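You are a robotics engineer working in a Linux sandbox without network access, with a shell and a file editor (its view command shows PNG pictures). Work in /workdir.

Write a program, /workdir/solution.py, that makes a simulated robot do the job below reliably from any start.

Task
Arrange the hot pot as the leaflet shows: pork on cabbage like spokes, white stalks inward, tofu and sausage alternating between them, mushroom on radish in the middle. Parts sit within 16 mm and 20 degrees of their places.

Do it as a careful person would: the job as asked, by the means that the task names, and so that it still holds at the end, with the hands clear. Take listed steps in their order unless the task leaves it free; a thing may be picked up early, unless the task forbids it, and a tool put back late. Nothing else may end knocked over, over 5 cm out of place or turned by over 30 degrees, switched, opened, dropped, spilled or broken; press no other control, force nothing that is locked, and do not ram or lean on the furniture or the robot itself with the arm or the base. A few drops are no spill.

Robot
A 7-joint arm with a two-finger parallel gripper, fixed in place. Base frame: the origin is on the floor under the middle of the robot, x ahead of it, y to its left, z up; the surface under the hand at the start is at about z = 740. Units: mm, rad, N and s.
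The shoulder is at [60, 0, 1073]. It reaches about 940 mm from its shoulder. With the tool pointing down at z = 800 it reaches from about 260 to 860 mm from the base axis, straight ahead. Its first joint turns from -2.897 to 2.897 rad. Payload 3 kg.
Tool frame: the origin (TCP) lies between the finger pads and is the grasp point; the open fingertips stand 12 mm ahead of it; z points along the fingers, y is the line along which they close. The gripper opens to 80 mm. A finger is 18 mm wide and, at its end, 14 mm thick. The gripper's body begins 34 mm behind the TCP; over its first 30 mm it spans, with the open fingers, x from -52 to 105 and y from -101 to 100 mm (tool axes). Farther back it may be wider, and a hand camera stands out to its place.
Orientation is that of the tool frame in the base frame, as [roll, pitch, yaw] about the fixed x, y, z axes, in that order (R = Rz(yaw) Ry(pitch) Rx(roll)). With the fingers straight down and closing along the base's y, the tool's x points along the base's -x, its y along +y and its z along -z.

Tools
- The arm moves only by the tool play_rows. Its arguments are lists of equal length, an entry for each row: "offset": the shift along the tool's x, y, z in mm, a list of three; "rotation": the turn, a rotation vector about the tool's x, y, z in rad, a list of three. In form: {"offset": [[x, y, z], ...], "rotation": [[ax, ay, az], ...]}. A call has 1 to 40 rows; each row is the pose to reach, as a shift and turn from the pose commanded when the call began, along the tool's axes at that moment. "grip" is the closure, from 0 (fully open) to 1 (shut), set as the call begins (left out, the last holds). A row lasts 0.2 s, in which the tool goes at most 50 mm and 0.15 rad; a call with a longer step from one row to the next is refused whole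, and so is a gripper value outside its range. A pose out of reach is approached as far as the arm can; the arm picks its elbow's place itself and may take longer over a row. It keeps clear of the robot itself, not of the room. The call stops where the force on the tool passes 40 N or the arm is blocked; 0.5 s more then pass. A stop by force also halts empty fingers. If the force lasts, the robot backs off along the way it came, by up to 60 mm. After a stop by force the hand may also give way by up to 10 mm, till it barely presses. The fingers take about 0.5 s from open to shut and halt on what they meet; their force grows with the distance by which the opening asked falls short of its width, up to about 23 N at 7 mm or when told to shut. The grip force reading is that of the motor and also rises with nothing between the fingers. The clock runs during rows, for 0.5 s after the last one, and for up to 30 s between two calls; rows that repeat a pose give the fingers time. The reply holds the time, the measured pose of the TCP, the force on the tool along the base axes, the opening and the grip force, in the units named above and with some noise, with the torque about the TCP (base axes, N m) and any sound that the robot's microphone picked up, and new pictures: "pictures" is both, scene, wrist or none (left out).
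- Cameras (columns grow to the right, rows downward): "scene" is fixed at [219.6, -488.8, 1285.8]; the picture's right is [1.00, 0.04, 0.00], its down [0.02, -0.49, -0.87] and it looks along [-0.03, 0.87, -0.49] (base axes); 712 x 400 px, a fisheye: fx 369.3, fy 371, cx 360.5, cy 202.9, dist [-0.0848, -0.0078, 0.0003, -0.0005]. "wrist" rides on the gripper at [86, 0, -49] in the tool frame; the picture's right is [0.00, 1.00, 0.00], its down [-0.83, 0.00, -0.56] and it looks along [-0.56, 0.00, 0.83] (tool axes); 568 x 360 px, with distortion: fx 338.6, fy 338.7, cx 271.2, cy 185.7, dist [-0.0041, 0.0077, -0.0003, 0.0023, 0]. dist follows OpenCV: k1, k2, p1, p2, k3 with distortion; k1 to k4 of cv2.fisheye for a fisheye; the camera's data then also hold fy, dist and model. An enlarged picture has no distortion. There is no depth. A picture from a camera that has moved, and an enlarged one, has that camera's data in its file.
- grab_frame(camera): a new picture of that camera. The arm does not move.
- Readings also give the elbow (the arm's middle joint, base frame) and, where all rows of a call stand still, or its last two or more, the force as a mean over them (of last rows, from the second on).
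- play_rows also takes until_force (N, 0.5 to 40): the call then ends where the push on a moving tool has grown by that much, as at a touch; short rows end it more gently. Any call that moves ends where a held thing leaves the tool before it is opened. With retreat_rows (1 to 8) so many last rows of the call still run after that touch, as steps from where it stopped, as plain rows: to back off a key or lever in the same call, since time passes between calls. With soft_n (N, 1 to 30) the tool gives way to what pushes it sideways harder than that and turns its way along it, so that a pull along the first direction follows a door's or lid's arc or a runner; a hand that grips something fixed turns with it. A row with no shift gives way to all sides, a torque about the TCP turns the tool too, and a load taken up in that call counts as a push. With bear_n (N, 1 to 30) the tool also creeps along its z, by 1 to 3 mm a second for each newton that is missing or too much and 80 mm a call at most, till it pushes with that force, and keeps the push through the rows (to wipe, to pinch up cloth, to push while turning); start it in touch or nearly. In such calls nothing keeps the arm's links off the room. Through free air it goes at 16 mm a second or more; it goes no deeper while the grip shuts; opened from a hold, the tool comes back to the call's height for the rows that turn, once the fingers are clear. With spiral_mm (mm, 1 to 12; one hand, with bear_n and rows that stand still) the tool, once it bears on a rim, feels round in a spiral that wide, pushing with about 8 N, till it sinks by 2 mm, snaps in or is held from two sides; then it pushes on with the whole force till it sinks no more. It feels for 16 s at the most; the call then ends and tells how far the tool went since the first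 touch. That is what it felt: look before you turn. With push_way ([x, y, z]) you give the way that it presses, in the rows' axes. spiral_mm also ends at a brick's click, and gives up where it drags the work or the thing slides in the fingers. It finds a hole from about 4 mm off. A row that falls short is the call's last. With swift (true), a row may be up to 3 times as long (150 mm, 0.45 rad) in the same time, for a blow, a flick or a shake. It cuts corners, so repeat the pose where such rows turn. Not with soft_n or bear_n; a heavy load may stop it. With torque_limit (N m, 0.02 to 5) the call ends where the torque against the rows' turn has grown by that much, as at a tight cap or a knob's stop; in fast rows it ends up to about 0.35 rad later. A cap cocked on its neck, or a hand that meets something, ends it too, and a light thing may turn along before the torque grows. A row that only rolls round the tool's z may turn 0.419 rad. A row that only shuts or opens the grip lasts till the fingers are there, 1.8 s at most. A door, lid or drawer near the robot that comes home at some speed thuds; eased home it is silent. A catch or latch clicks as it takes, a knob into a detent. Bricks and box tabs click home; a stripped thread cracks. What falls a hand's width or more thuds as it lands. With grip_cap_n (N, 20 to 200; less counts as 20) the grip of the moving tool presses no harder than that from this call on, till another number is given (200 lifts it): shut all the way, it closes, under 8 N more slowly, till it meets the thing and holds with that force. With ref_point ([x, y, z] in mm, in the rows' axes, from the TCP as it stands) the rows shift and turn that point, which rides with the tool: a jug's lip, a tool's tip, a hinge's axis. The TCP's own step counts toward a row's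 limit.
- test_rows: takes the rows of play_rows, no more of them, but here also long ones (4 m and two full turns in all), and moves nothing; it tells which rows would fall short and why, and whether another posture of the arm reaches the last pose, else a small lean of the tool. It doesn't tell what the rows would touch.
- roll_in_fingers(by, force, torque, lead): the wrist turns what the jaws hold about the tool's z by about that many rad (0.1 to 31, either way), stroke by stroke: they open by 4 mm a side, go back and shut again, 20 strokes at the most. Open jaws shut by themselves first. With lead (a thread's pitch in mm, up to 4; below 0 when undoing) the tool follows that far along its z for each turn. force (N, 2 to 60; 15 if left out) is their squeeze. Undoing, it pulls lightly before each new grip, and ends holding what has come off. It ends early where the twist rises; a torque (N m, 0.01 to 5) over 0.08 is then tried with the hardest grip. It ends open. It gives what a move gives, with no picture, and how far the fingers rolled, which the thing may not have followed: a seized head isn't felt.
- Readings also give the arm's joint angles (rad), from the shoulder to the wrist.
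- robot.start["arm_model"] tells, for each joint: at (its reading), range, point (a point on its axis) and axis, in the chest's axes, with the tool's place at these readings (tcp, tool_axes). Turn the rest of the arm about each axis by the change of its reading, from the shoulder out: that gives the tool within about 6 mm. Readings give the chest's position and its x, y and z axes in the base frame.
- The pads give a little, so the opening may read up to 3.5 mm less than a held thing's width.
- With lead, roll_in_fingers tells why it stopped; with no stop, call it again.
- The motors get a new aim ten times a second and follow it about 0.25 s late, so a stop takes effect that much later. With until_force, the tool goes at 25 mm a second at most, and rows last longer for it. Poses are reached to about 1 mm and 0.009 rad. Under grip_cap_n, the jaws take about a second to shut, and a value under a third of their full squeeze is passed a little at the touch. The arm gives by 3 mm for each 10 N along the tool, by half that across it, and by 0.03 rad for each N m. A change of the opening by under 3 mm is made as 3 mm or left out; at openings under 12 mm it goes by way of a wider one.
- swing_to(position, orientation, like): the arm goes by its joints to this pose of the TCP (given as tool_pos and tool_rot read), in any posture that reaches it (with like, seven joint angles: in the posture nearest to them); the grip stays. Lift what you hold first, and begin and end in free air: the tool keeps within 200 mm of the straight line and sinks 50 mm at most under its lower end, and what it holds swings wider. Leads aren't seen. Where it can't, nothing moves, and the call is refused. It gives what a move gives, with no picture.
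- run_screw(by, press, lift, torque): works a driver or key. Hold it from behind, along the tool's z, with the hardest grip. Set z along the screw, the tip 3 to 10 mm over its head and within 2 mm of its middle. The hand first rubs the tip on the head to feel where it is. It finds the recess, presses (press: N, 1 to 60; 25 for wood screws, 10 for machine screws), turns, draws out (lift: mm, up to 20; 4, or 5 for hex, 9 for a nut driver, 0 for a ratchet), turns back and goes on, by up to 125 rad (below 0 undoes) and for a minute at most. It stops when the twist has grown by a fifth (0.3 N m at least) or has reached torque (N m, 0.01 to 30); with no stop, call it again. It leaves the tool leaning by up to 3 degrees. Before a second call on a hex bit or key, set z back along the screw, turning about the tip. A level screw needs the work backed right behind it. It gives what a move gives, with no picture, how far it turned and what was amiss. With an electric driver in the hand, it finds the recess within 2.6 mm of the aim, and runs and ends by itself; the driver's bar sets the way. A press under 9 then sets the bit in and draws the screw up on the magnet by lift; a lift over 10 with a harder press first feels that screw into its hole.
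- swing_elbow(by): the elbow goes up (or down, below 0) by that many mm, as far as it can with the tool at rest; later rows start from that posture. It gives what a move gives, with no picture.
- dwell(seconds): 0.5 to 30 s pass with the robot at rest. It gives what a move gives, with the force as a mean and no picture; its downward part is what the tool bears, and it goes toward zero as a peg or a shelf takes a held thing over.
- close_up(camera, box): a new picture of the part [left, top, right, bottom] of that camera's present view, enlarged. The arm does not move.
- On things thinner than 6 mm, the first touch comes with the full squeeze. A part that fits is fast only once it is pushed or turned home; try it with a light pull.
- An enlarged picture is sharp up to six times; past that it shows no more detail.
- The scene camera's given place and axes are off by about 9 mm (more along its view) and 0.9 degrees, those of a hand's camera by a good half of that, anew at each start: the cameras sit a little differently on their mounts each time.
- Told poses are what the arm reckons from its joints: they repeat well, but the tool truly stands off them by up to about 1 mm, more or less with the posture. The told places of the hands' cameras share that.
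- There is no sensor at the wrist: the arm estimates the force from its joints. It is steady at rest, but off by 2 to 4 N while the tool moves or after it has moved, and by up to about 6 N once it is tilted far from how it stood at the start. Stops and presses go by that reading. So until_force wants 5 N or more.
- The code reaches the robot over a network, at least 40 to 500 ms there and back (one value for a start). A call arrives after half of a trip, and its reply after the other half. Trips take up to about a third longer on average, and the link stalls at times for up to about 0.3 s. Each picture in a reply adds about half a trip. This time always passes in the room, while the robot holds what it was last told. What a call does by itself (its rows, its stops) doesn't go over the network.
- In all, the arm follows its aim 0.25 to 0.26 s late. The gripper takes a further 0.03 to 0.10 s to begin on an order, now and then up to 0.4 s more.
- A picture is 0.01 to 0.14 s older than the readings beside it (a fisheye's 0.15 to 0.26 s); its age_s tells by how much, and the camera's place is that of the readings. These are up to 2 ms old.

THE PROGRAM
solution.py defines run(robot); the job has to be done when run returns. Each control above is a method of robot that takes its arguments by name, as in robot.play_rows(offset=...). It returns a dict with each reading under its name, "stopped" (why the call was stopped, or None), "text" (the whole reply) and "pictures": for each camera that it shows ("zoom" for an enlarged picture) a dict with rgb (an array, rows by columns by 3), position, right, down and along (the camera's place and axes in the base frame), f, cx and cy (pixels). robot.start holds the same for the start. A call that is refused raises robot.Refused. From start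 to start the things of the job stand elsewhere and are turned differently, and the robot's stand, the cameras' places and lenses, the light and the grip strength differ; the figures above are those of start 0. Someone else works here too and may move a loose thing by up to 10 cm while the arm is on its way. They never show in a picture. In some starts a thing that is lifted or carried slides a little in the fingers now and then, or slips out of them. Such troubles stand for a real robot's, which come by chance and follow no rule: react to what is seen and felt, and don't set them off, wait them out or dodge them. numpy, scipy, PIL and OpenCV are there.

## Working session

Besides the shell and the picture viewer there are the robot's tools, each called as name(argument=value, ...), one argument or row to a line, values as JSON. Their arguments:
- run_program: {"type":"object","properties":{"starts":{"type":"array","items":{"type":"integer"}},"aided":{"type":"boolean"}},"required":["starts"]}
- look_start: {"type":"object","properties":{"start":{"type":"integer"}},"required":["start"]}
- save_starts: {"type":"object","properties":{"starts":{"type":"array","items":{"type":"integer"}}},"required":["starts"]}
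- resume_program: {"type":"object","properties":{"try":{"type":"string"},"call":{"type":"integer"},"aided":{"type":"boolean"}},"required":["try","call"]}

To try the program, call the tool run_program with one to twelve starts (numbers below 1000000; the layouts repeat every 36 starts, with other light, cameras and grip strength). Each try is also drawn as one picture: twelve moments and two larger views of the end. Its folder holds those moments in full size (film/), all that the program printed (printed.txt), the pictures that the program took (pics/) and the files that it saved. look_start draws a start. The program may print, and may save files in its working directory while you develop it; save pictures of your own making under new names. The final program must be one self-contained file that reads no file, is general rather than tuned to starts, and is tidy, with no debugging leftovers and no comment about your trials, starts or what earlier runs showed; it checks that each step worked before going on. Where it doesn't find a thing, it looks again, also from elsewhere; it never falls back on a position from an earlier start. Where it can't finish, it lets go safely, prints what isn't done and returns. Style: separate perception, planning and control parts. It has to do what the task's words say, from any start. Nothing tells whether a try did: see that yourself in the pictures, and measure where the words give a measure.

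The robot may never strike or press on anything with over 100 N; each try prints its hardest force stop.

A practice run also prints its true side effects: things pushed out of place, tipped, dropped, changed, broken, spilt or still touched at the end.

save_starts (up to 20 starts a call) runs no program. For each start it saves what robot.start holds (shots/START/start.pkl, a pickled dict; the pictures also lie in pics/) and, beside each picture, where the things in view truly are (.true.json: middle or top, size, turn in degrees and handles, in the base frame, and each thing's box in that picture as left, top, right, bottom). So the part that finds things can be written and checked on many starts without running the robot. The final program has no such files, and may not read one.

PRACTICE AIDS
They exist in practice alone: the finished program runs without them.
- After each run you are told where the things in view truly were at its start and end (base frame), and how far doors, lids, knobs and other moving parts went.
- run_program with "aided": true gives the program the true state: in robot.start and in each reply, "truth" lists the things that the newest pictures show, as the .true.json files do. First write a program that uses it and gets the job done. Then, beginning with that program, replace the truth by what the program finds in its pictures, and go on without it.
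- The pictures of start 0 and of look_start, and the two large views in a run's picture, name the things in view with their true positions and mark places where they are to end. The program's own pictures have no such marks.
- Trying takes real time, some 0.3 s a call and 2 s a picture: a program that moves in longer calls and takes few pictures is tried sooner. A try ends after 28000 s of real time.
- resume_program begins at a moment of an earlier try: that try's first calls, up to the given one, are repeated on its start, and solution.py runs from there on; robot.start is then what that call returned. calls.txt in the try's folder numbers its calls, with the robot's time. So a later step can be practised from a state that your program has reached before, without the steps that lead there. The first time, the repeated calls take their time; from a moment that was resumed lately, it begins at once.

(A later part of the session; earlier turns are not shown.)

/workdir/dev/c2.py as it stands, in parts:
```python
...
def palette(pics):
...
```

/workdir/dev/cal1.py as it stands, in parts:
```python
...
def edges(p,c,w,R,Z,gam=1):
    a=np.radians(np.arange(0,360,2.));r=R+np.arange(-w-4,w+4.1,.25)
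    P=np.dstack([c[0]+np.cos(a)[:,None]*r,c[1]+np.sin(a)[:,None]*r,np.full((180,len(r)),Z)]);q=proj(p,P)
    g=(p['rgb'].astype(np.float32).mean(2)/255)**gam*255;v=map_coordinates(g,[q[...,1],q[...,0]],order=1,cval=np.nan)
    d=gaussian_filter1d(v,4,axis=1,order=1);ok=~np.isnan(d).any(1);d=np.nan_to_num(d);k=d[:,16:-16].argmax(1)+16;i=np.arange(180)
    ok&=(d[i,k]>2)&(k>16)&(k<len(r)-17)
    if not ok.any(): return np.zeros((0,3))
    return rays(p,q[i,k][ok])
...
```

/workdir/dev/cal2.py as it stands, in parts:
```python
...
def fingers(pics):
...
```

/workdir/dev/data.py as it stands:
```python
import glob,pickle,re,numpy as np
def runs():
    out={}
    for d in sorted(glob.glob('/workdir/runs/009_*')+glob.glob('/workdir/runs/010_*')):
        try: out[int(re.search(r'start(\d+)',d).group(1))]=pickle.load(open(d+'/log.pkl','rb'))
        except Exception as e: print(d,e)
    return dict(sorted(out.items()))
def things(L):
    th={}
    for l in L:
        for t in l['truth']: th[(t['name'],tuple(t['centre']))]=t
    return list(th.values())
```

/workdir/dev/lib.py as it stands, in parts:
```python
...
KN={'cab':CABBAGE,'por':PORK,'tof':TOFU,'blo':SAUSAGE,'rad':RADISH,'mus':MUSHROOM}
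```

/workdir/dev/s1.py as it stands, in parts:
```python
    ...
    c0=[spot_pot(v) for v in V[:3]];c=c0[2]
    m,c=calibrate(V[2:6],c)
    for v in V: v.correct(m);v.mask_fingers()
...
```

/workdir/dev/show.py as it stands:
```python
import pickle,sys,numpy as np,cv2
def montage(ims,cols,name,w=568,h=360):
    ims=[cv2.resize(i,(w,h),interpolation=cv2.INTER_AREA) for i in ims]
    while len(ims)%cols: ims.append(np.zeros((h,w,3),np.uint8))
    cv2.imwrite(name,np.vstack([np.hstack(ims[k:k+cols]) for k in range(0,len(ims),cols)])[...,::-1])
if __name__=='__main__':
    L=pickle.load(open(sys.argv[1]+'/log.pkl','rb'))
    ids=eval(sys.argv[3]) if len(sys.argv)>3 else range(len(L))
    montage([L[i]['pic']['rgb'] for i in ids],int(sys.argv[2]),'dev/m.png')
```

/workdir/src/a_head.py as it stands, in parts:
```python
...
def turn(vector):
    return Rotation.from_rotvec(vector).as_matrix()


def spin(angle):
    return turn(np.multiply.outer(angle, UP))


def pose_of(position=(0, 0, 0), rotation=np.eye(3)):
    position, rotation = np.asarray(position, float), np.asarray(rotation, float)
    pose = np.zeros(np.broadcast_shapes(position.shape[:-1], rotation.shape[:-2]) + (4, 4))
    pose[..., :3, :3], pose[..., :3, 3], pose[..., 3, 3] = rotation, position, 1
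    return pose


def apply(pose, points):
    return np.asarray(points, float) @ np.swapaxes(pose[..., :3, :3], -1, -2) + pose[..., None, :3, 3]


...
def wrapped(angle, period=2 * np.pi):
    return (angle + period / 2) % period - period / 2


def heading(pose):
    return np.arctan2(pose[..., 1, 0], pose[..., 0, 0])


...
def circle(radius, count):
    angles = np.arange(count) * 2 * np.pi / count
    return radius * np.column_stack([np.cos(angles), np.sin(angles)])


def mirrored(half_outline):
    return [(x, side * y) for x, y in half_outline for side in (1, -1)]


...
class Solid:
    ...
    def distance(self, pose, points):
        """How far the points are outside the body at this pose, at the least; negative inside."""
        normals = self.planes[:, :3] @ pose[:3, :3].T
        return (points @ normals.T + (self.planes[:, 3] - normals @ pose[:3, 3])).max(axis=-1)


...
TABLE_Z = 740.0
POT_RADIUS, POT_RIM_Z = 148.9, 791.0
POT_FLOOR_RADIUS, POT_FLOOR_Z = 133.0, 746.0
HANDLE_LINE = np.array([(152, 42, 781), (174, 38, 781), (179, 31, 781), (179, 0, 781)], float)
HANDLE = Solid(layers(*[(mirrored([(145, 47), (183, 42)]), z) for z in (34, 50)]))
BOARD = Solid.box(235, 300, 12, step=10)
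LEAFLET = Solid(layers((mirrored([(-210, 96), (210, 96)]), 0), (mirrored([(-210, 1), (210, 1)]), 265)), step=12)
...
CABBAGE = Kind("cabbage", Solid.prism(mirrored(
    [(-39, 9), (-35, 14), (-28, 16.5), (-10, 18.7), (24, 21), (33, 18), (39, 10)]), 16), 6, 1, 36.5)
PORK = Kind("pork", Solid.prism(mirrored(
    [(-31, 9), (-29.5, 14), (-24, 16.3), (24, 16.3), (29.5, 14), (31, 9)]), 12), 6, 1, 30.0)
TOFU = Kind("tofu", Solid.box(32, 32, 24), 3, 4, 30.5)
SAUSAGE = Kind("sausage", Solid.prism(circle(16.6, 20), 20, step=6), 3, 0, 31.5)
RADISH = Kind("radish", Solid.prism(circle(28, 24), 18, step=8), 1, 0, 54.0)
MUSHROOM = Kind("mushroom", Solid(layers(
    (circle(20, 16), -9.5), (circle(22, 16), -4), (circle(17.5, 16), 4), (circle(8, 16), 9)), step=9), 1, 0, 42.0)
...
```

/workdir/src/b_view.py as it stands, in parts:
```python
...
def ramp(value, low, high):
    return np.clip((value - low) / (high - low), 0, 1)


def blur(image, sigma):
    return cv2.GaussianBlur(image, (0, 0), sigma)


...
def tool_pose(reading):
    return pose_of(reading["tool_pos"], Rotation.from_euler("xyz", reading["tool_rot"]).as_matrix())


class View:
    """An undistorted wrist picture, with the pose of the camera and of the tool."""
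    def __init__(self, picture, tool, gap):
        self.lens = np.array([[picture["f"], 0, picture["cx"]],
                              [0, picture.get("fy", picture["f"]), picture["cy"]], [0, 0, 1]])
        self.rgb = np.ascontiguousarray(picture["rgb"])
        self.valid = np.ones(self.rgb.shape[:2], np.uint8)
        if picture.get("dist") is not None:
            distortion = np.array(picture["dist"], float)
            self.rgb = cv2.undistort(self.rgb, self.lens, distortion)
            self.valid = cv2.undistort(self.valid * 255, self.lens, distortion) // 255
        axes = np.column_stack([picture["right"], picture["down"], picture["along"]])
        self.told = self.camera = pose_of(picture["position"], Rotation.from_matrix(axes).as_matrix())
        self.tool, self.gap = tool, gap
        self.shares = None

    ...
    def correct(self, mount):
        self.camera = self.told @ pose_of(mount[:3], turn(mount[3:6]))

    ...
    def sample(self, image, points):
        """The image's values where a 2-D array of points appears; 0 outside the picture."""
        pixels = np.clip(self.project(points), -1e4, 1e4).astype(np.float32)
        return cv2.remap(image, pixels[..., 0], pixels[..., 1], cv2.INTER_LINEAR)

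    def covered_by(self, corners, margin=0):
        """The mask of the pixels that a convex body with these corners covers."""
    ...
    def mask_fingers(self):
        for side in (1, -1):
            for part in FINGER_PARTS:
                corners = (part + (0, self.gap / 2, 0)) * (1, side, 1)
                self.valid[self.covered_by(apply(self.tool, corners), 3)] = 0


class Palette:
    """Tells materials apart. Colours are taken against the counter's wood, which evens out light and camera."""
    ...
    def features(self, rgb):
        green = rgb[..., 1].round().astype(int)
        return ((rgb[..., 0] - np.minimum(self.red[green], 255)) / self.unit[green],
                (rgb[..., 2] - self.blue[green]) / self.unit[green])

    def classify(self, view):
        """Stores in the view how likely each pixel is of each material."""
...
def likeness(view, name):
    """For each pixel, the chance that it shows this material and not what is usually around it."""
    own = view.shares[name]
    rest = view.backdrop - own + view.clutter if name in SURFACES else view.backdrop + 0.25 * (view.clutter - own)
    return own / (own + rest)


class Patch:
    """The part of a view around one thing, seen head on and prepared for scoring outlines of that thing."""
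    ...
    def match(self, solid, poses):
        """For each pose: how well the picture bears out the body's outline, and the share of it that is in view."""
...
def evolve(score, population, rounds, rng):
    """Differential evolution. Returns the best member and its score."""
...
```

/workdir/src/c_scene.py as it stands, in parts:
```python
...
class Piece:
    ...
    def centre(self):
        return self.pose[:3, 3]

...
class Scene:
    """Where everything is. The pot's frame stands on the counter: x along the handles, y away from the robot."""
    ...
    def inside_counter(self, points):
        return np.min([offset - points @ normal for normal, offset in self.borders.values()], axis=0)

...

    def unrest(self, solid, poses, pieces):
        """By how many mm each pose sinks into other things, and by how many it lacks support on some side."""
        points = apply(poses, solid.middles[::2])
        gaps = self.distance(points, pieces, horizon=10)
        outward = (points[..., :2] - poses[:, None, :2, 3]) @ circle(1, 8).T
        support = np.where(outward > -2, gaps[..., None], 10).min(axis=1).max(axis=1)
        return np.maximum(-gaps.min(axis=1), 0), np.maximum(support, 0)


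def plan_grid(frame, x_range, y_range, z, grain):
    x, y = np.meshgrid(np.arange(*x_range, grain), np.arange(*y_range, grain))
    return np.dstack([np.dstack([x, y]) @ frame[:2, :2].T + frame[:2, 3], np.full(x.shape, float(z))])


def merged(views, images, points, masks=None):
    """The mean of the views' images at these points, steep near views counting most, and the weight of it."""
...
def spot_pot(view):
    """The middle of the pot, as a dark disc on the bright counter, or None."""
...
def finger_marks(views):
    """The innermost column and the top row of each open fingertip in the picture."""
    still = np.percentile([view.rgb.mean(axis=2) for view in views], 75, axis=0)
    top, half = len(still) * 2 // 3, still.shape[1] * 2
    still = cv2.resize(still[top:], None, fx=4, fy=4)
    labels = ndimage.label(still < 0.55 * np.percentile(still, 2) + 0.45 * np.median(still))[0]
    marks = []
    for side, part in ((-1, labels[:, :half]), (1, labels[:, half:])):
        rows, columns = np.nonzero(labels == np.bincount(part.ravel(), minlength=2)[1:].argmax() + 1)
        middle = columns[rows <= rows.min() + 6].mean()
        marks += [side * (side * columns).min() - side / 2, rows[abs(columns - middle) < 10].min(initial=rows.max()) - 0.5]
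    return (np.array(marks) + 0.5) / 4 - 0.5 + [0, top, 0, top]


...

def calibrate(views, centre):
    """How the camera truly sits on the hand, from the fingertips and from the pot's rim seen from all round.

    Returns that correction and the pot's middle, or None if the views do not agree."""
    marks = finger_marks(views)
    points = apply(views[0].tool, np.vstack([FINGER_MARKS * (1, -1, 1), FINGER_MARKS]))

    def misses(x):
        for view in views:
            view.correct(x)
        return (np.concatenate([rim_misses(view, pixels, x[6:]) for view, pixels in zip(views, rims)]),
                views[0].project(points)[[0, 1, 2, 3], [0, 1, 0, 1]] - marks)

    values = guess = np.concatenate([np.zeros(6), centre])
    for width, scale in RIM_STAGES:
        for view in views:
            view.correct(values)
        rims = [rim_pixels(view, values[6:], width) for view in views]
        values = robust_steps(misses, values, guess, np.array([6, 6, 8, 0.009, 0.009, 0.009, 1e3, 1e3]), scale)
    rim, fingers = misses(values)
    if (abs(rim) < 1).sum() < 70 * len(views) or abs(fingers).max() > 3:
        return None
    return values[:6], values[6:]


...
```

View /workdir/dev/m.png

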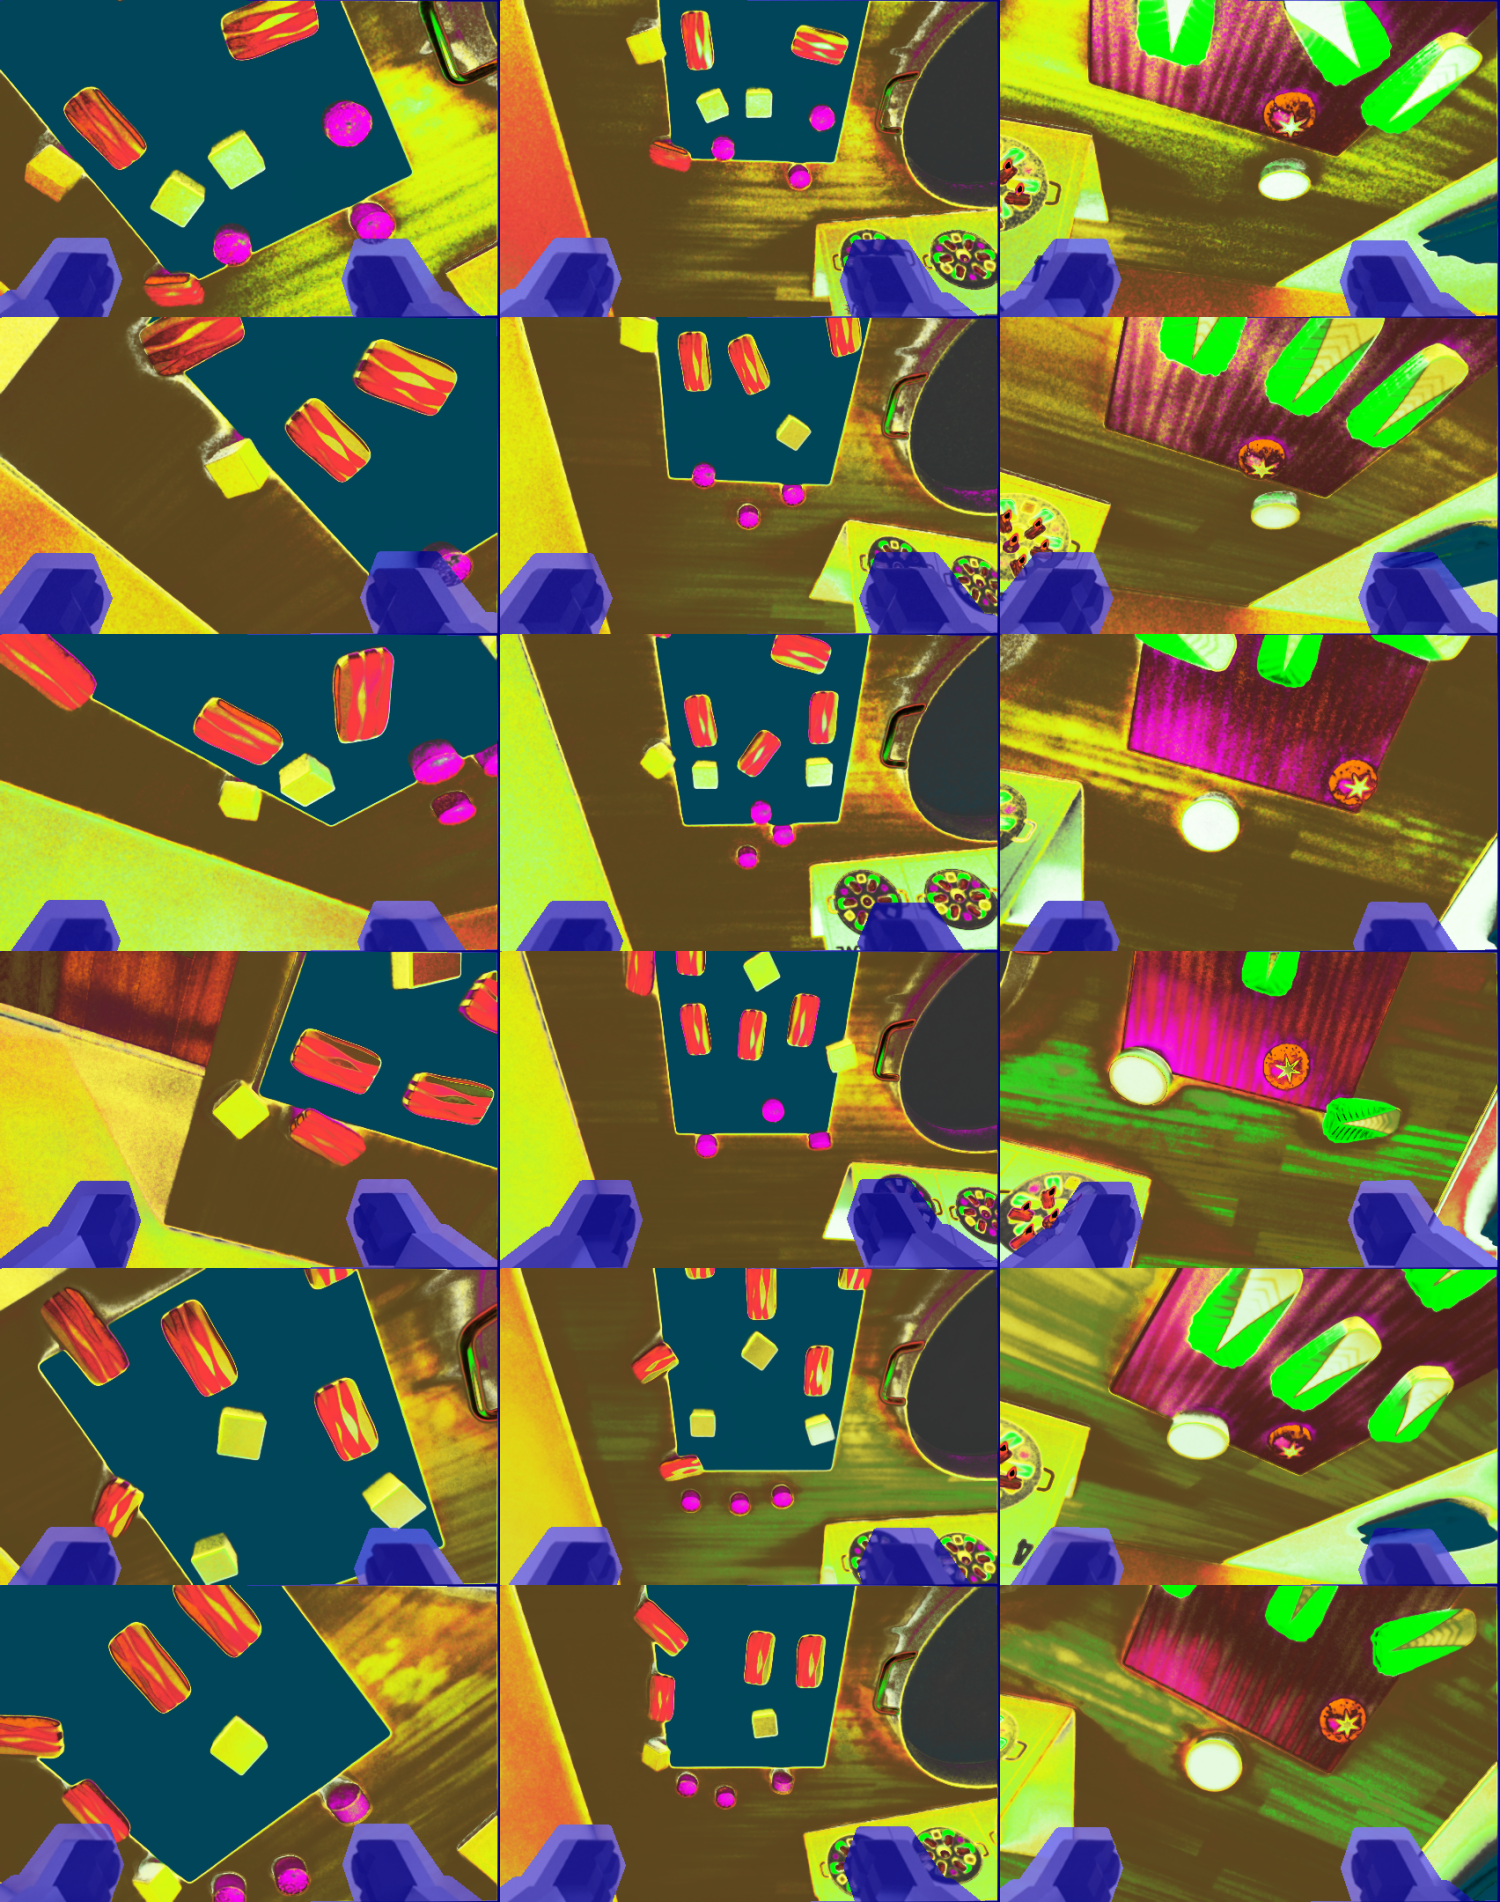

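```bash
cd /workdir && python3 - <<'E'
s=open('src/b_view.py').read()
s=s.replace('''            distortion = np.array(picture["dist"], float)
            self.rgb = cv2.undistort(self.rgb, self.lens, distortion)
            self.valid = cv2.undistort(self.valid * 255, self.lens, distortion) // 255
''','''            maps = cv2.initUndistortRectifyMap(self.lens, np.array(picture["dist"], float), None, self.lens,
                                               self.valid.shape[::-1], cv2.CV_32FC1)
            self.rgb = cv2.remap(self.rgb, *maps, cv2.INTER_CUBIC, borderMode=cv2.BORDER_REPLICATE)
            self.valid = cv2.remap(self.valid, *maps, cv2.INTER_NEAREST)
''')
open('src/b_view.py','w').write(s)
E
cat > dev/s0.py <<'E'
from lib import *
import cal2
R=runs()
for s,L in R.items():
    V=[View(l['pic'],tool_pose(l),80) for l in L[:11]];F=cal2.fingers([l['pic'] for l in L[1:11]])
    print(s,finger_marks(V[2:6]),F[[0,1,2,3],[0,1,0,1]],[spot_pot(v) for v in V[:3]])
E
python3 dev/s0.py
```

```text
1 [154.   295.5  410.75 296.25] [154.5  294.75 412.   296.5 ] [array([419.1, 349.7]), array([412.6, 349.1]), array([414.9, 353.4])]
2 [138.   287.25 397.   290.25] [138.75 286.75 397.5  290.5 ] [array([420. , 425.6]), array([414.1, 422.5]), array([416. , 429.5])]
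3 [135.75 289.   398.25 289.  ] [136.25 288.5  399.   289.  ] [array([ 429.4, -103.4]), array([ 436.6, -101.4]), array([442.8, -89.9])]
5 [146.5  275.5  402.75 278.25] [147.25 275.25 403.25 278.5 ] [array([327.8, 434.4]), array([326.7, 415. ]), array([348.2, 416.9])]
6 [136.5  278.25 383.75 279.25] [136.75 278.25 390.5  279.5 ] [array([ 440.7, -248.7]), array([ 436. , -243.8]), array([ 443. , -242.9])]
7 [162.   289.25 412.25 288.5 ] [162.5  289.25 412.75 288.75] [array([507.2, 325.2]), array([503.8, 322.9]), array([510.8, 328.6])]
12 [371.25 239.5  172.   239.5 ] [128.   322.25 414.25 323.75] [None, None, array([498. , 213.5])]
13 [143.5  298.5  426.5  300.75] [144.25 298.25 426.75 300.75] [array([512.5, 262.9]), array([513.5, 253.4]), array([517., 255.])]
14 [160.5  290.   402.   291.75] [161.   290.   402.75 291.75] [array([431. , 264.1]), array([430.7, 251.2]), array([448.5, 249. ])]
15 [129.   286.25 393.75 290.25] [129.25 286.75 394.5  290.  ] [None, None, array([507.2, 375.8])]
16 [153.25 276.   400.75 274.5 ] [153.75 275.5  401.75 274.5 ] [array([ 447.4, -239.5]), array([ 440.4, -235.6]), array([ 441.5, -241. ])]
17 [368.25 239.5  407.75 306.25] [129.75 308.75 408.5  302.75] [array([464.4, 281.1]), array([455.2, 288.7]), array([467.5, 276.4])]
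18 [373.  239.5 171.  239.5] [132.5  324.   423.25 323.75] [array([385.7, 325.6]), array([381. , 321.9]), array([383.4, 326.4])]
19 [371.5  239.5  408.5  309.75] [140.5  308.25 410.   310.  ] [array([472.1, 345.6]), array([469.4, 347.5]), array([470.6, 349.2])]
20 [117.25 275.   415.25 284.75] [118.25 285.5  416.   284.75] [array([420.5, 393.3]), array([446.4, 378.2]), array([449.5, 381.9])]
21 [372.5  239.5  412.75 312.  ] [131.5  310.5  415.25 312.5 ] [array([333. , 416.7]), array([332.1, 408.9]), array([337.7, 413.6])]
```

```bash
cd /workdir && python3 - <<'E'
s=open('src/c_scene.py').read()
s=s.replace("def calibrate(views, centre):","def calibrate(views, others, centre):").replace("marks = finger_marks(views)","marks = finger_marks(views + others)").replace("for view in views], 75, axis=0)","for view in views], 80, axis=0)")
open('src/c_scene.py','w').write(s)
E
sed -i 's/calibrate(V\[2:6\],c)/calibrate(V[2:6],V[:2]+V[6:11],c)/' dev/s1.py; python3 dev/s1.py
```

```text
1 [6, 10, 6] [-1.4 -0.3] -3.2 [(594, 2), (202, -87), (603, -177)] [-335   -1    6] [334   1   8] [-14 314   5] 2.9
2 [5, 9, 3] [-1.2  1.7] 3.0 [(600, -3), (202, -93), (603, 177)] [-335    7   -1] [330 -27  -3] [ 34 325  -5] 2.5
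3 [26, 19, 9] [-1.2 -1.7] 3.1 [(603, -3), (205, -92), (597, 177)] [-336   -6   -6] [334 -30  -3] [ 22 327  11] 2.5
5 [29, 33, 15] [-0.6 -2.2] 2.7 [(591, -4), (211, -95), (606, 175)] [-352    4   -8] [322 -42  -5] [ 20 342  -2] 2.4
6 [12, 15, 8] [-1.3 -0.6] -3.3 [(600, 3), (205, -87), (603, -177)] [-368  -41    9] [331  10   3] [-56 339  10] 2.4
7 [11, 15, 8] [-1.4  1.7] -3.2 [(603, 2), (199, -88), (597, -178)] [-325  -20    2] [341   9   0] [ 10 357  15] 2.6
12 [None, None, 1] [ 0.6 -0.6] -2.7 [(591, 4), (208, -85), (606, -175)] [-336  -42    5] [324  14   5] [ -5 303  11] 2.6
13 [15, 11, 8] [0.7 1.2] -3.1 [(597, 3), (202, -87), (600, -177)] [-330  -28    3] [331   9   3] [-37 337  12] 2.6
14 [26, 23, 5] [-1.  -0.6] -3.2 [(597, 5), (199, -84), (603, -174)] [-360  -30    3] [328  29   6] [-65 323   1] 2.6
15 [None, None, 11] [-1.5  0.6] -2.8 [(597, 2), (238, -88), (603, -178)] [-320  -60    2] [325 -36   2] [-16 292   9] 2.6
16 [4, 12, 9] [-0.4  0.2] -3.2 [(597, 3), (205, -87), (600, -177)] [-341  -47    0] [330  10   4] [-56 316  -3] 2.5
17 [4, 15, 5] [-0.5  0.7] -2.9 [(609, 4), (184, -85), (591, -175)] [-321  -19    5] [354  51   6] [-28 353   3] 2.6
18 [1, 4, 1] [-0.3  0.8] -3.2 [(600, 3), (205, -87), (603, -177)] [-339  -40    4] [331   8   3] [-68 302  -3] 3.0
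19 [3, 0, 2] [0.6 0.7] 3.1 [(606, 0), (232, -91), (597, 179)] [-332  -36    0] [336 -44  -1] [-20 314  -1] 3.2
20 [38, 21, 17] [ 0.8 -0.7] 3.2 [(597, -6), (208, -96), (603, 174)] [-343   16   -6] [324 -49  -6] [  6 329 -14] 3.4
21 [5, 6, 0] [0.1 1.2] -3.6 [(594, 4), (184, -85), (606, -175)] [-344    2    3] [325  36   4] [-46 360   9] 2.8
```

View /workdir/dev/m.png

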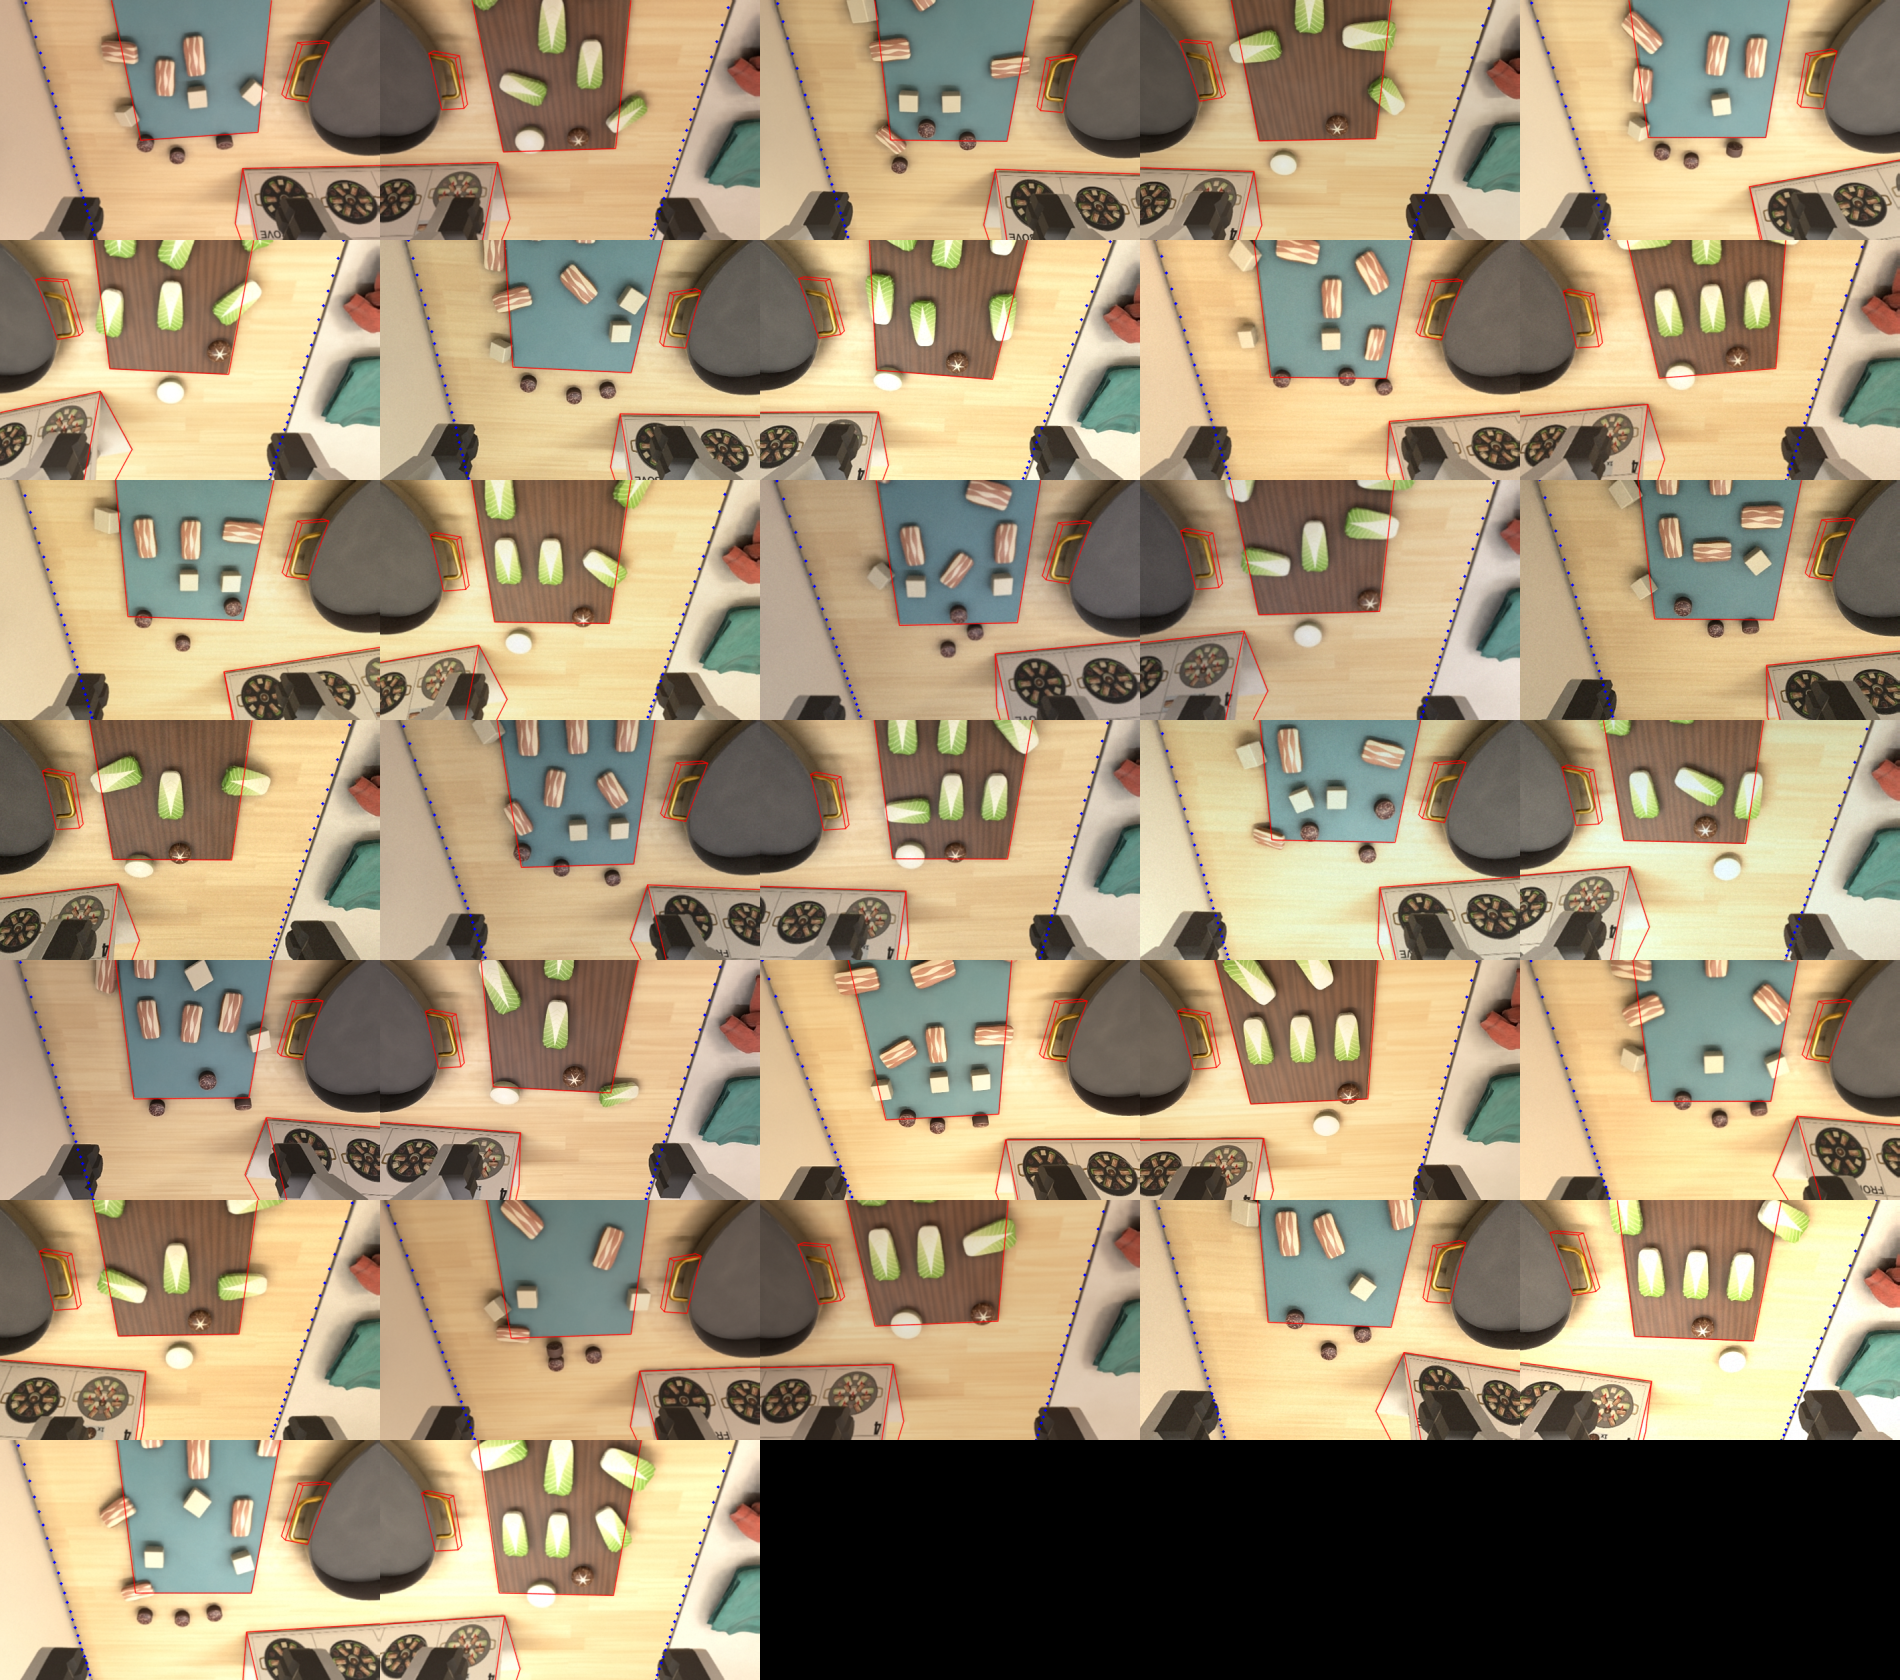

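```bash
cd /workdir && cat >> dev/lib.py <<'E'
def load(starts=None):
    SC=pickle.load(open('/workdir/dev/scenes.pkl','rb'))
    for s,L in runs().items():
        if starts and s not in starts: continue
        m,pd,sd=SC[s];P=Palette.__new__(Palette);P.__dict__=pd;S=Scene(sd['pot']);S.__dict__.update(sd)
        V=[View(l['pic'],tool_pose(l),80) for l in L[:-1]]
        for v in V: v.correct(m);v.mask_fingers()
        yield s,L,V,P,S
E
cat > dev/s2.py <<'E'
from lib import *
from scipy.optimize import minimize
D=[];prof=[]
for s,L,V,P,S in load([1,2,12,14,19]):
    T=pose_of(S.pot[:3,3]*[1,1,0],spin(np.radians([t for t in things(L) if t['name']=='shallow pot'][0]['yaw'])))
    for v in V[2:6]:
        r,b=P.features(v.rgb.astype(np.float32));D.append((v,blur(np.float32(ramp(-b,.25,.7)*ramp(r,-.5,-.2)*v.valid),1.5),T))
        rad=np.arange(120,150,.5);fl=T[:2,3]+circle(1,90)[:,None]*rad[:,None];g=v.sample(v.rgb.mean(2).astype(np.float32),np.dstack([fl,np.full(fl.shape[:2],746)]));prof.append(np.median(g,0))
def sc(x):
    H=np.array([(155,x[0],x[3]),(x[2]-5,x[1],x[4]),(x[2],x[1]-6,x[4]),(x[2],0,x[4])]);line=np.vstack([np.linspace(a,b,8) for a,b in zip(H,H[1:])]);line=np.vstack([line*(a,b,1) for a in(1,-1) for b in(1,-1)])
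    return -np.mean([v.sample(g,apply(T,line)[None]).mean() for v,g,T in D])
r=minimize(sc,[36,32,178,781,781],method='Powell');print(r.x,r.fun)
print(np.c_[rad,np.mean(prof,0)][::3].T.round())
E
python3 dev/s2.py
```

```text
[ 33.16  28.86 175.61 787.35 786.82] -0.9051466
[[120. 122. 123. 124. 126. 128. 129. 130. 132. 134. 135. 136. 138. 140. 141. 142. 144. 146. 147. 148.]
 [ 78.  77.  77.  76.  74.  72.  70.  68.  67.  64.  55.  45.  41.  40.  41.  42.  43.  45.  46.  48.]]
```

```bash
cd /workdir && python3 - <<'E'
s=open('src/a_head.py').read()
s=s.replace("[(152, 42, 781), (174, 38, 781), (179, 31, 781), (179, 0, 781)]","[(155, 33, 787), (171, 29, 787), (176, 23, 787), (176, 0, 787)]").replace("(mirrored([(145, 47), (183, 42)]), z) for z in (34, 50)","(mirrored([(147, 39), (181, 33)]), z) for z in (42, 52)").replace("133.0, 746.0","134.5, 746.0")
open('src/a_head.py','w').write(s)
E
cat > src/d_find.py <<'E'


ON_SIDE = turn([np.pi / 2, 0, 0])


class Finder:
    """Finds the pieces of food in views, by fitting their known shapes to colour outlines and edges."""

    def __init__(self, scene, palette):
        self.scene, self.palette = scene, palette
        self.rng = np.random.default_rng(0)

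    def prepare(self, view):
        if view.shares is None:
            self.palette.classify(view)
            view.valid[view.covered_by(apply(self.scene.leaflet, LEAFLET.corners), 2)] = 0
        return view

    def spots(self, kind, views, around, reach, count):
        """The places near a point whose colour is most like the kind's, best first."""
        grain = 2.5
        points = plan_grid(pose_of(around, self.scene.pot[:3, :3]), (-reach[0], reach[0]), (-reach[1], reach[1]),
                           TABLE_Z + 8 + kind.solid.size[2] * 0.75, grain)
        views = [self.prepare(view) for view in views]
        image, weight = merged(views, [likeness(view, kind.name) for view in views], points)
        usable = np.float32((weight > 1e-3) & (self.scene.inside_counter(points) > -25))
        offsets = np.dstack(np.mgrid[-24:25, -24:25]) * grain
        score = np.zeros_like(image)
        for angle in np.arange(0, np.pi, np.pi / 8 if kind.symmetry == 1 else np.pi):
            inset = (abs(offsets @ spin(angle)[:2, :2]) / (kind.solid.size[:2] / 2)) ** 3
            inner, outer = np.float32(inset.sum(axis=2) < 0.8), np.float32(abs(inset.sum(axis=2) - 2.6) < 1.2)
            inside, outside = (cv2.filter2D(image * usable, -1, k / k.sum()) /
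                               np.maximum(cv2.filter2D(usable, -1, k / k.sum()), 0.6) for k in (inner, outer))
            score = np.maximum(score, inside - outside)
        peaks = (score == ndimage.maximum_filter(score, int(kind.solid.size[1] * 0.9 / grain))) & (score > 0.1)
        return points[peaks][np.argsort(-score[peaks])[:count]]

    def patches(self, kind, views, centre):
        return [Patch(view, likeness(self.prepare(view), kind.name), centre, kind.solid.radius + 28) for view in views]

    def scorer(self, kind, patches, others):
        def score(poses):
            sunk, loose = self.scene.unrest(kind.solid, poses, others)
            return (sum(patch.match(kind.solid, poses)[0] for patch in patches) / len(patches)
                    - 0.03 * np.maximum(sunk - 1, 0) - 0.015 * np.clip(loose - 1, 0, 8))
        return score

    def search(self, score, pose, spread, period, samples, rounds):
        """The best pose within a spread of (x, y, z, yaw, tilt, tilt) around the given one."""
        def poses(x):
            return pose_of(pose[:3, 3] + x[..., :3], turn(x[..., [4, 5, 3]] * (1, 1, 0)) @ spin(x[..., 3]) @ pose[:3, :3])

        starts = self.rng.normal(size=(samples, 6)) * spread
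        starts[::3, 4:], starts[0] = 0, 0
        starts = starts[np.argsort(-score(poses(starts)))[:36]]
        starts[:, 3] = starts[0, 3] + wrapped(starts[:, 3] - starts[0, 3], period)
        best, value = evolve(lambda x: score(poses(x)), starts, rounds, self.rng)
        return poses(best), value

    def fit(self, kind, views, spot, others, known=None, rounds=30):
        """The piece of this kind at a spot, as the views show it. A known pose is refined, and others are tried."""
        patches = self.patches(kind, views, spot)
        score = self.scorer(kind, patches, others)
        half = kind.solid.size / 2
        results = []
        if known is not None:
            results.append(self.search(score, known, (2, 2, 2, 0.06, 0.1, 0.1), 2 * np.pi, 100, rounds))
        for lie, height, period in [(np.eye(3), half[2], np.pi / 2 if kind is TOFU else np.pi)] + \
                [(ON_SIDE, half[1], np.pi)] * (kind in (TOFU, SAUSAGE)):
            start = pose_of([*spot[:2], self.scene.floor_under(spot, others) + height], lie)
            results.append(self.search(score, start, (4, 4, 4, 2, 0.25, 0.25), period, 500, rounds))
        pose = max(results, key=lambda result: result[1])[0]
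        pose = self.search(score, self.right_way_round(kind, pose, views), (1, 1, 1, 0.03, 0.05, 0.05),
                           2 * np.pi, 40, rounds)[0]
        fits, shares = np.array([patch.match(kind.solid, pose[None]) for patch in patches])[..., 0].T
        return Piece(kind, pose, fits.sum() / max(shares.sum(), 0.7), list(views))

    def right_way_round(self, kind, pose, views):
        """Turns a pose that fits the outline so that the leaf or the fat, and the top, are where they are seen."""
        if pose[2, 2] < 0:
            pose = pose @ pose_of(rotation=turn([np.pi, 0, 0]))
        if kind.symmetry != 1:
            return pose
        if kind is CABBAGE:
            marks = np.array([(x, y, 8) for x in (22, 26, 30) for y in (-10, -7, 7, 10)])
        else:
            marks = np.array([(x, y, 6) for x in range(-22, 23, 4) for y in (-13.5, -5)] )
        points = apply(pose, np.array([marks, marks * (-1, -1, 1)]))
        lead = 0
        for view in views:
            red, blue = self.palette.features(view.sample(view.rgb, points).astype(np.float32))
            mark = (-blue if kind is CABBAGE else red).clip(-1, 1)
            lead += ((mark[0] - mark[1]) * (view.sample(view.valid, points) > 0).all(axis=0)).sum()
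        return pose if lead >= 0 else pose @ pose_of(rotation=spin(np.pi))

    def survey(self, views):
        """All the pieces that these views show."""
        found = []
        for kind in (CABBAGE, PORK, RADISH, MUSHROOM, TOFU, SAUSAGE):
            fits = []
            for spot in self.spots(kind, views, self.scene.pot[:3, 3], (640, 400), 2 * kind.count + 8):
                if len(fits) < kind.count + 3 and not any(overlaps(spot, piece, 4) for piece in found + fits):
                    fits.append(self.fit(kind, best_views(views, spot, 3), spot, found, rounds=15))
            self.last = sorted(fits, key=lambda piece: -piece.quality)
            print(kind.name[:3], *[int(p.quality * 100) for p in self.last], end=" ")
            found += self.last[:kind.count]
        return found


def overlaps(point, piece, margin):
    return piece.kind.solid.distance(piece.pose, np.array([*point[:2], piece.centre[2]])) < margin


def best_views(views, point, count):
    """The nearest views that show the surroundings of a point."""
    ring = point + np.column_stack([circle(25, 8), np.zeros(8)])
    shown = [view.sample(view.valid, ring[None]).mean() / np.linalg.norm(point - view.eye) for view in views]
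    return [views[k] for k in np.argsort(shown)[::-1][:count] if shown[k] >= 0.4 * max(shown)]
E
python3 - <<'E'
s=open('/workdir/src/c_scene.py').read()
s=s.replace('''    def unrest(self''','''    def floor_under(self, point, pieces):
        """The height of whatever lies under a point."""
        column = np.array([(*point[:2], z) for z in np.arange(TABLE_Z, TABLE_Z + 45)])
        return column[self.distance(column, pieces) <= 0, 2].max()

    def unrest(self''')
open('/workdir/src/c_scene.py','w').write(s)
E
python3 dev/s1.py | cut -d']' -f3 | cut -d'[' -f1 | tr '\n' ' '
cat > dev/d1.py <<'E'
from lib import *
out={}
for s,L,V,P,S in load(eval(sys.argv[1]) if len(sys.argv)>1 else None):
    t0=time.time();F=Finder(S,P);print(s,end=' ');ps=F.survey(V[2:11]);bad=[]
    for t in things(L):
        k=KN.get(t['name'][:3])
        if not k: continue
        p=min([p for p in ps if p.kind is k],key=lambda p:np.linalg.norm(p.centre-t['centre']));d=np.linalg.norm(p.centre-t['centre'])
        dy=np.degrees(wrapped(heading(p.pose)-np.radians(t['yaw']),2*np.pi/k.symmetry)) if k.symmetry and t['tilt']<60 else 0
        if d>5 or abs(dy)>10 or abs(np.degrees(p.tilt)-t['tilt'])>12: bad.append((k.name[:3],int(d),int(dy),int(np.degrees(p.tilt)),t['tilt']))
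    print(round(time.time()-t0),bad);out[s]=[(p.kind.name,p.pose,p.quality) for p in ps]
pickle.dump(out,open('dev/found.pkl','wb'))
E
python3 dev/d1.py
```

```text
 -0.2   0.0   -0.4   -0.3   0.2   -0.2   0.3   -0.1   -0.2   0.2   0.3   0.6   0.3   0.1   0.2   -0.1  1 cab 108 105 104 103 98 96 41 29 23 por 83 78 77 75 64 53 23 21 17 rad 98 34 31 21 mus 74 21 10 tof 89 80 77 55 41 39 sau 90 68 66 34 30 18 7 [('cab', 8, 1, 2, 19), ('por', 6, -176, 6, 31), ('sau', 1, 0, 41, 27)]
2 cab 108 104 100 99 95 89 36 34 15 por 83 78 76 74 74 71 45 7 3 rad 84 38 29 22 mus 62 tof 101 99 97 41 39 39 sau 80 63 56 21 6 [('cab', 11, 0, 1, 0), ('tof', 3, 0, 5, 25), ('por', 11, 0, 24, 0), ('sau', 5, 0, 35, 0)]
3 cab 104 100 97 96 95 93 37 29 10 por 86 81 80 77 73 70 41 30 18 rad 90 32 31 22 mus 59 tof 92 82 77 55 51 9 sau 65 53 50 23 22 15 6 [('por', 8, 5, 35, 0), ('sau', 8, 0, 77, 0), ('sau', 2, 0, 12, 0)]
5 cab 104 103 101 100 98 93 41 39 27 por 86 83 80 77 73 63 26 14 2 rad 88 34 29 27 mus 61 tof 96 88 87 50 29 25 sau 88 72 69 22 21 17 6 []
6 cab 102 98 98 97 96 91 38 36 29 por 84 83 81 80 77 71 29 21 4 rad 77 32 27 21 mus 52 tof 97 89 67 59 57 56 sau 75 70 67 30 22 20 7 [('por', 12, -2, 1, 20), ('sau', 7, 0, 40, 0)]
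7 cab 104 104 102 97 96 92 40 35 30 por 91 84 76 74 71 69 28 23 0 rad 87 29 29 18 mus 61 tof 87 87 79 59 43 24 sau 75 64 53 31 22 17 6 [('por', 8, 0, 60, 22), ('tof', 5, 0, 10, 28), ('sau', 3, 0, 22, 0)]
12 cab 102 102 100 96 93 93 38 34 24 por 85 84 82 80 79 68 41 17 13 rad 98 43 30 24 mus 67 tof 89 73 72 57 56 50 sau 71 65 61 33 24 20 7 []
13 cab 100 100 100 99 99 91 38 36 33 por 94 89 84 83 82 69 34 30 28 rad 68 34 23 19 mus 74 15 tof 100 99 99 58 48 40 sau 73 67 60 28 21 11 7 [('tof', 6, 0, 3, 30), ('cab', 5, 0, 17, 17)]
14 cab 107 103 101 98 97 97 37 35 25 por 90 82 81 80 80 80 35 32 4 rad 73 39 28 20 mus 73 tof 98 79 75 55 30 12 sau 79 73 69 47 37 26 6 [('tof', 8, -5, 2, 22)]
15 cab 104 104 103 97 97 95 44 39 29 por 88 84 82 81 68 55 47 33 20 rad 82 39 36 21 mus 51 tof 81 79 73 52 34 31 sau 82 79 68 26 20 11 6 [('por', 9, -2, 3, 25), ('por', 12, 2, 1, 16), ('por', 6, -13, 22, 22), ('sau', 3, 0, 17, 0)]
16 cab 110 109 109 109 101 101 27 24 0 por 93 90 84 83 82 80 37 35 23 rad 72 40 31 24 mus 78 20 15 tof 102 94 54 39 39 36 sau 89 78 75 33 32 31 7 [('cab', 6, 0, 1, 0), ('tof', 145, 12, 1, 0), ('por', 2, 3, 41, 19)]
17 cab 107 106 103 102 98 78 42 40 29 por 89 85 81 80 73 61 24 21 20 rad 72 29 24 17 mus 85 tof 93 88 87 57 43 25 sau 69 66 54 40 23 18 6 [('cab', 4, -1, 8, 22), ('sau', 8, 0, 76, 0)]
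18 cab 102 102 101 100 99 96 40 38 30 por 87 82 78 76 74 61 36 29 19 rad 80 27 26 16 mus 54 tof 89 82 60 41 39 5 sau 61 60 51 22 21 16 6 [('tof', 108, -23, 1, 0), ('por', 9, -5, 9, 22)]
19 cab 106 106 106 105 105 92 37 30 27 por 95 86 85 84 78 70 39 26 14 rad 83 31 26 25 mus 84 28 24 12 tof 101 97 77 55 41 6 sau 61 53 52 46 41 41 6 [('por', 2, 2, 13, 0), ('por', 3, 2, 12, 0)]
20 cab 98 96 95 95 93 92 35 31 2 por 85 80 79 79 69 64 34 27 22 rad 91 29 28 19 mus 55 tof 88 87 84 57 52 49 sau 70 70 58 30 24 21 6 [('por', 2, 1, 12, 0), ('tof', 5, 1, 10, 27)]
21 cab 96 95 90 90 89 86 38 36 19 por 80 75 74 70 64 57 27 27 10 rad 90 36 27 26 mus 42 tof 81 80 80 55 38 37 sau 65 64 62 25 23 18 7 [('por', 3, 1, 13, 0), ('por', 5, 16, 32, 0)]
```

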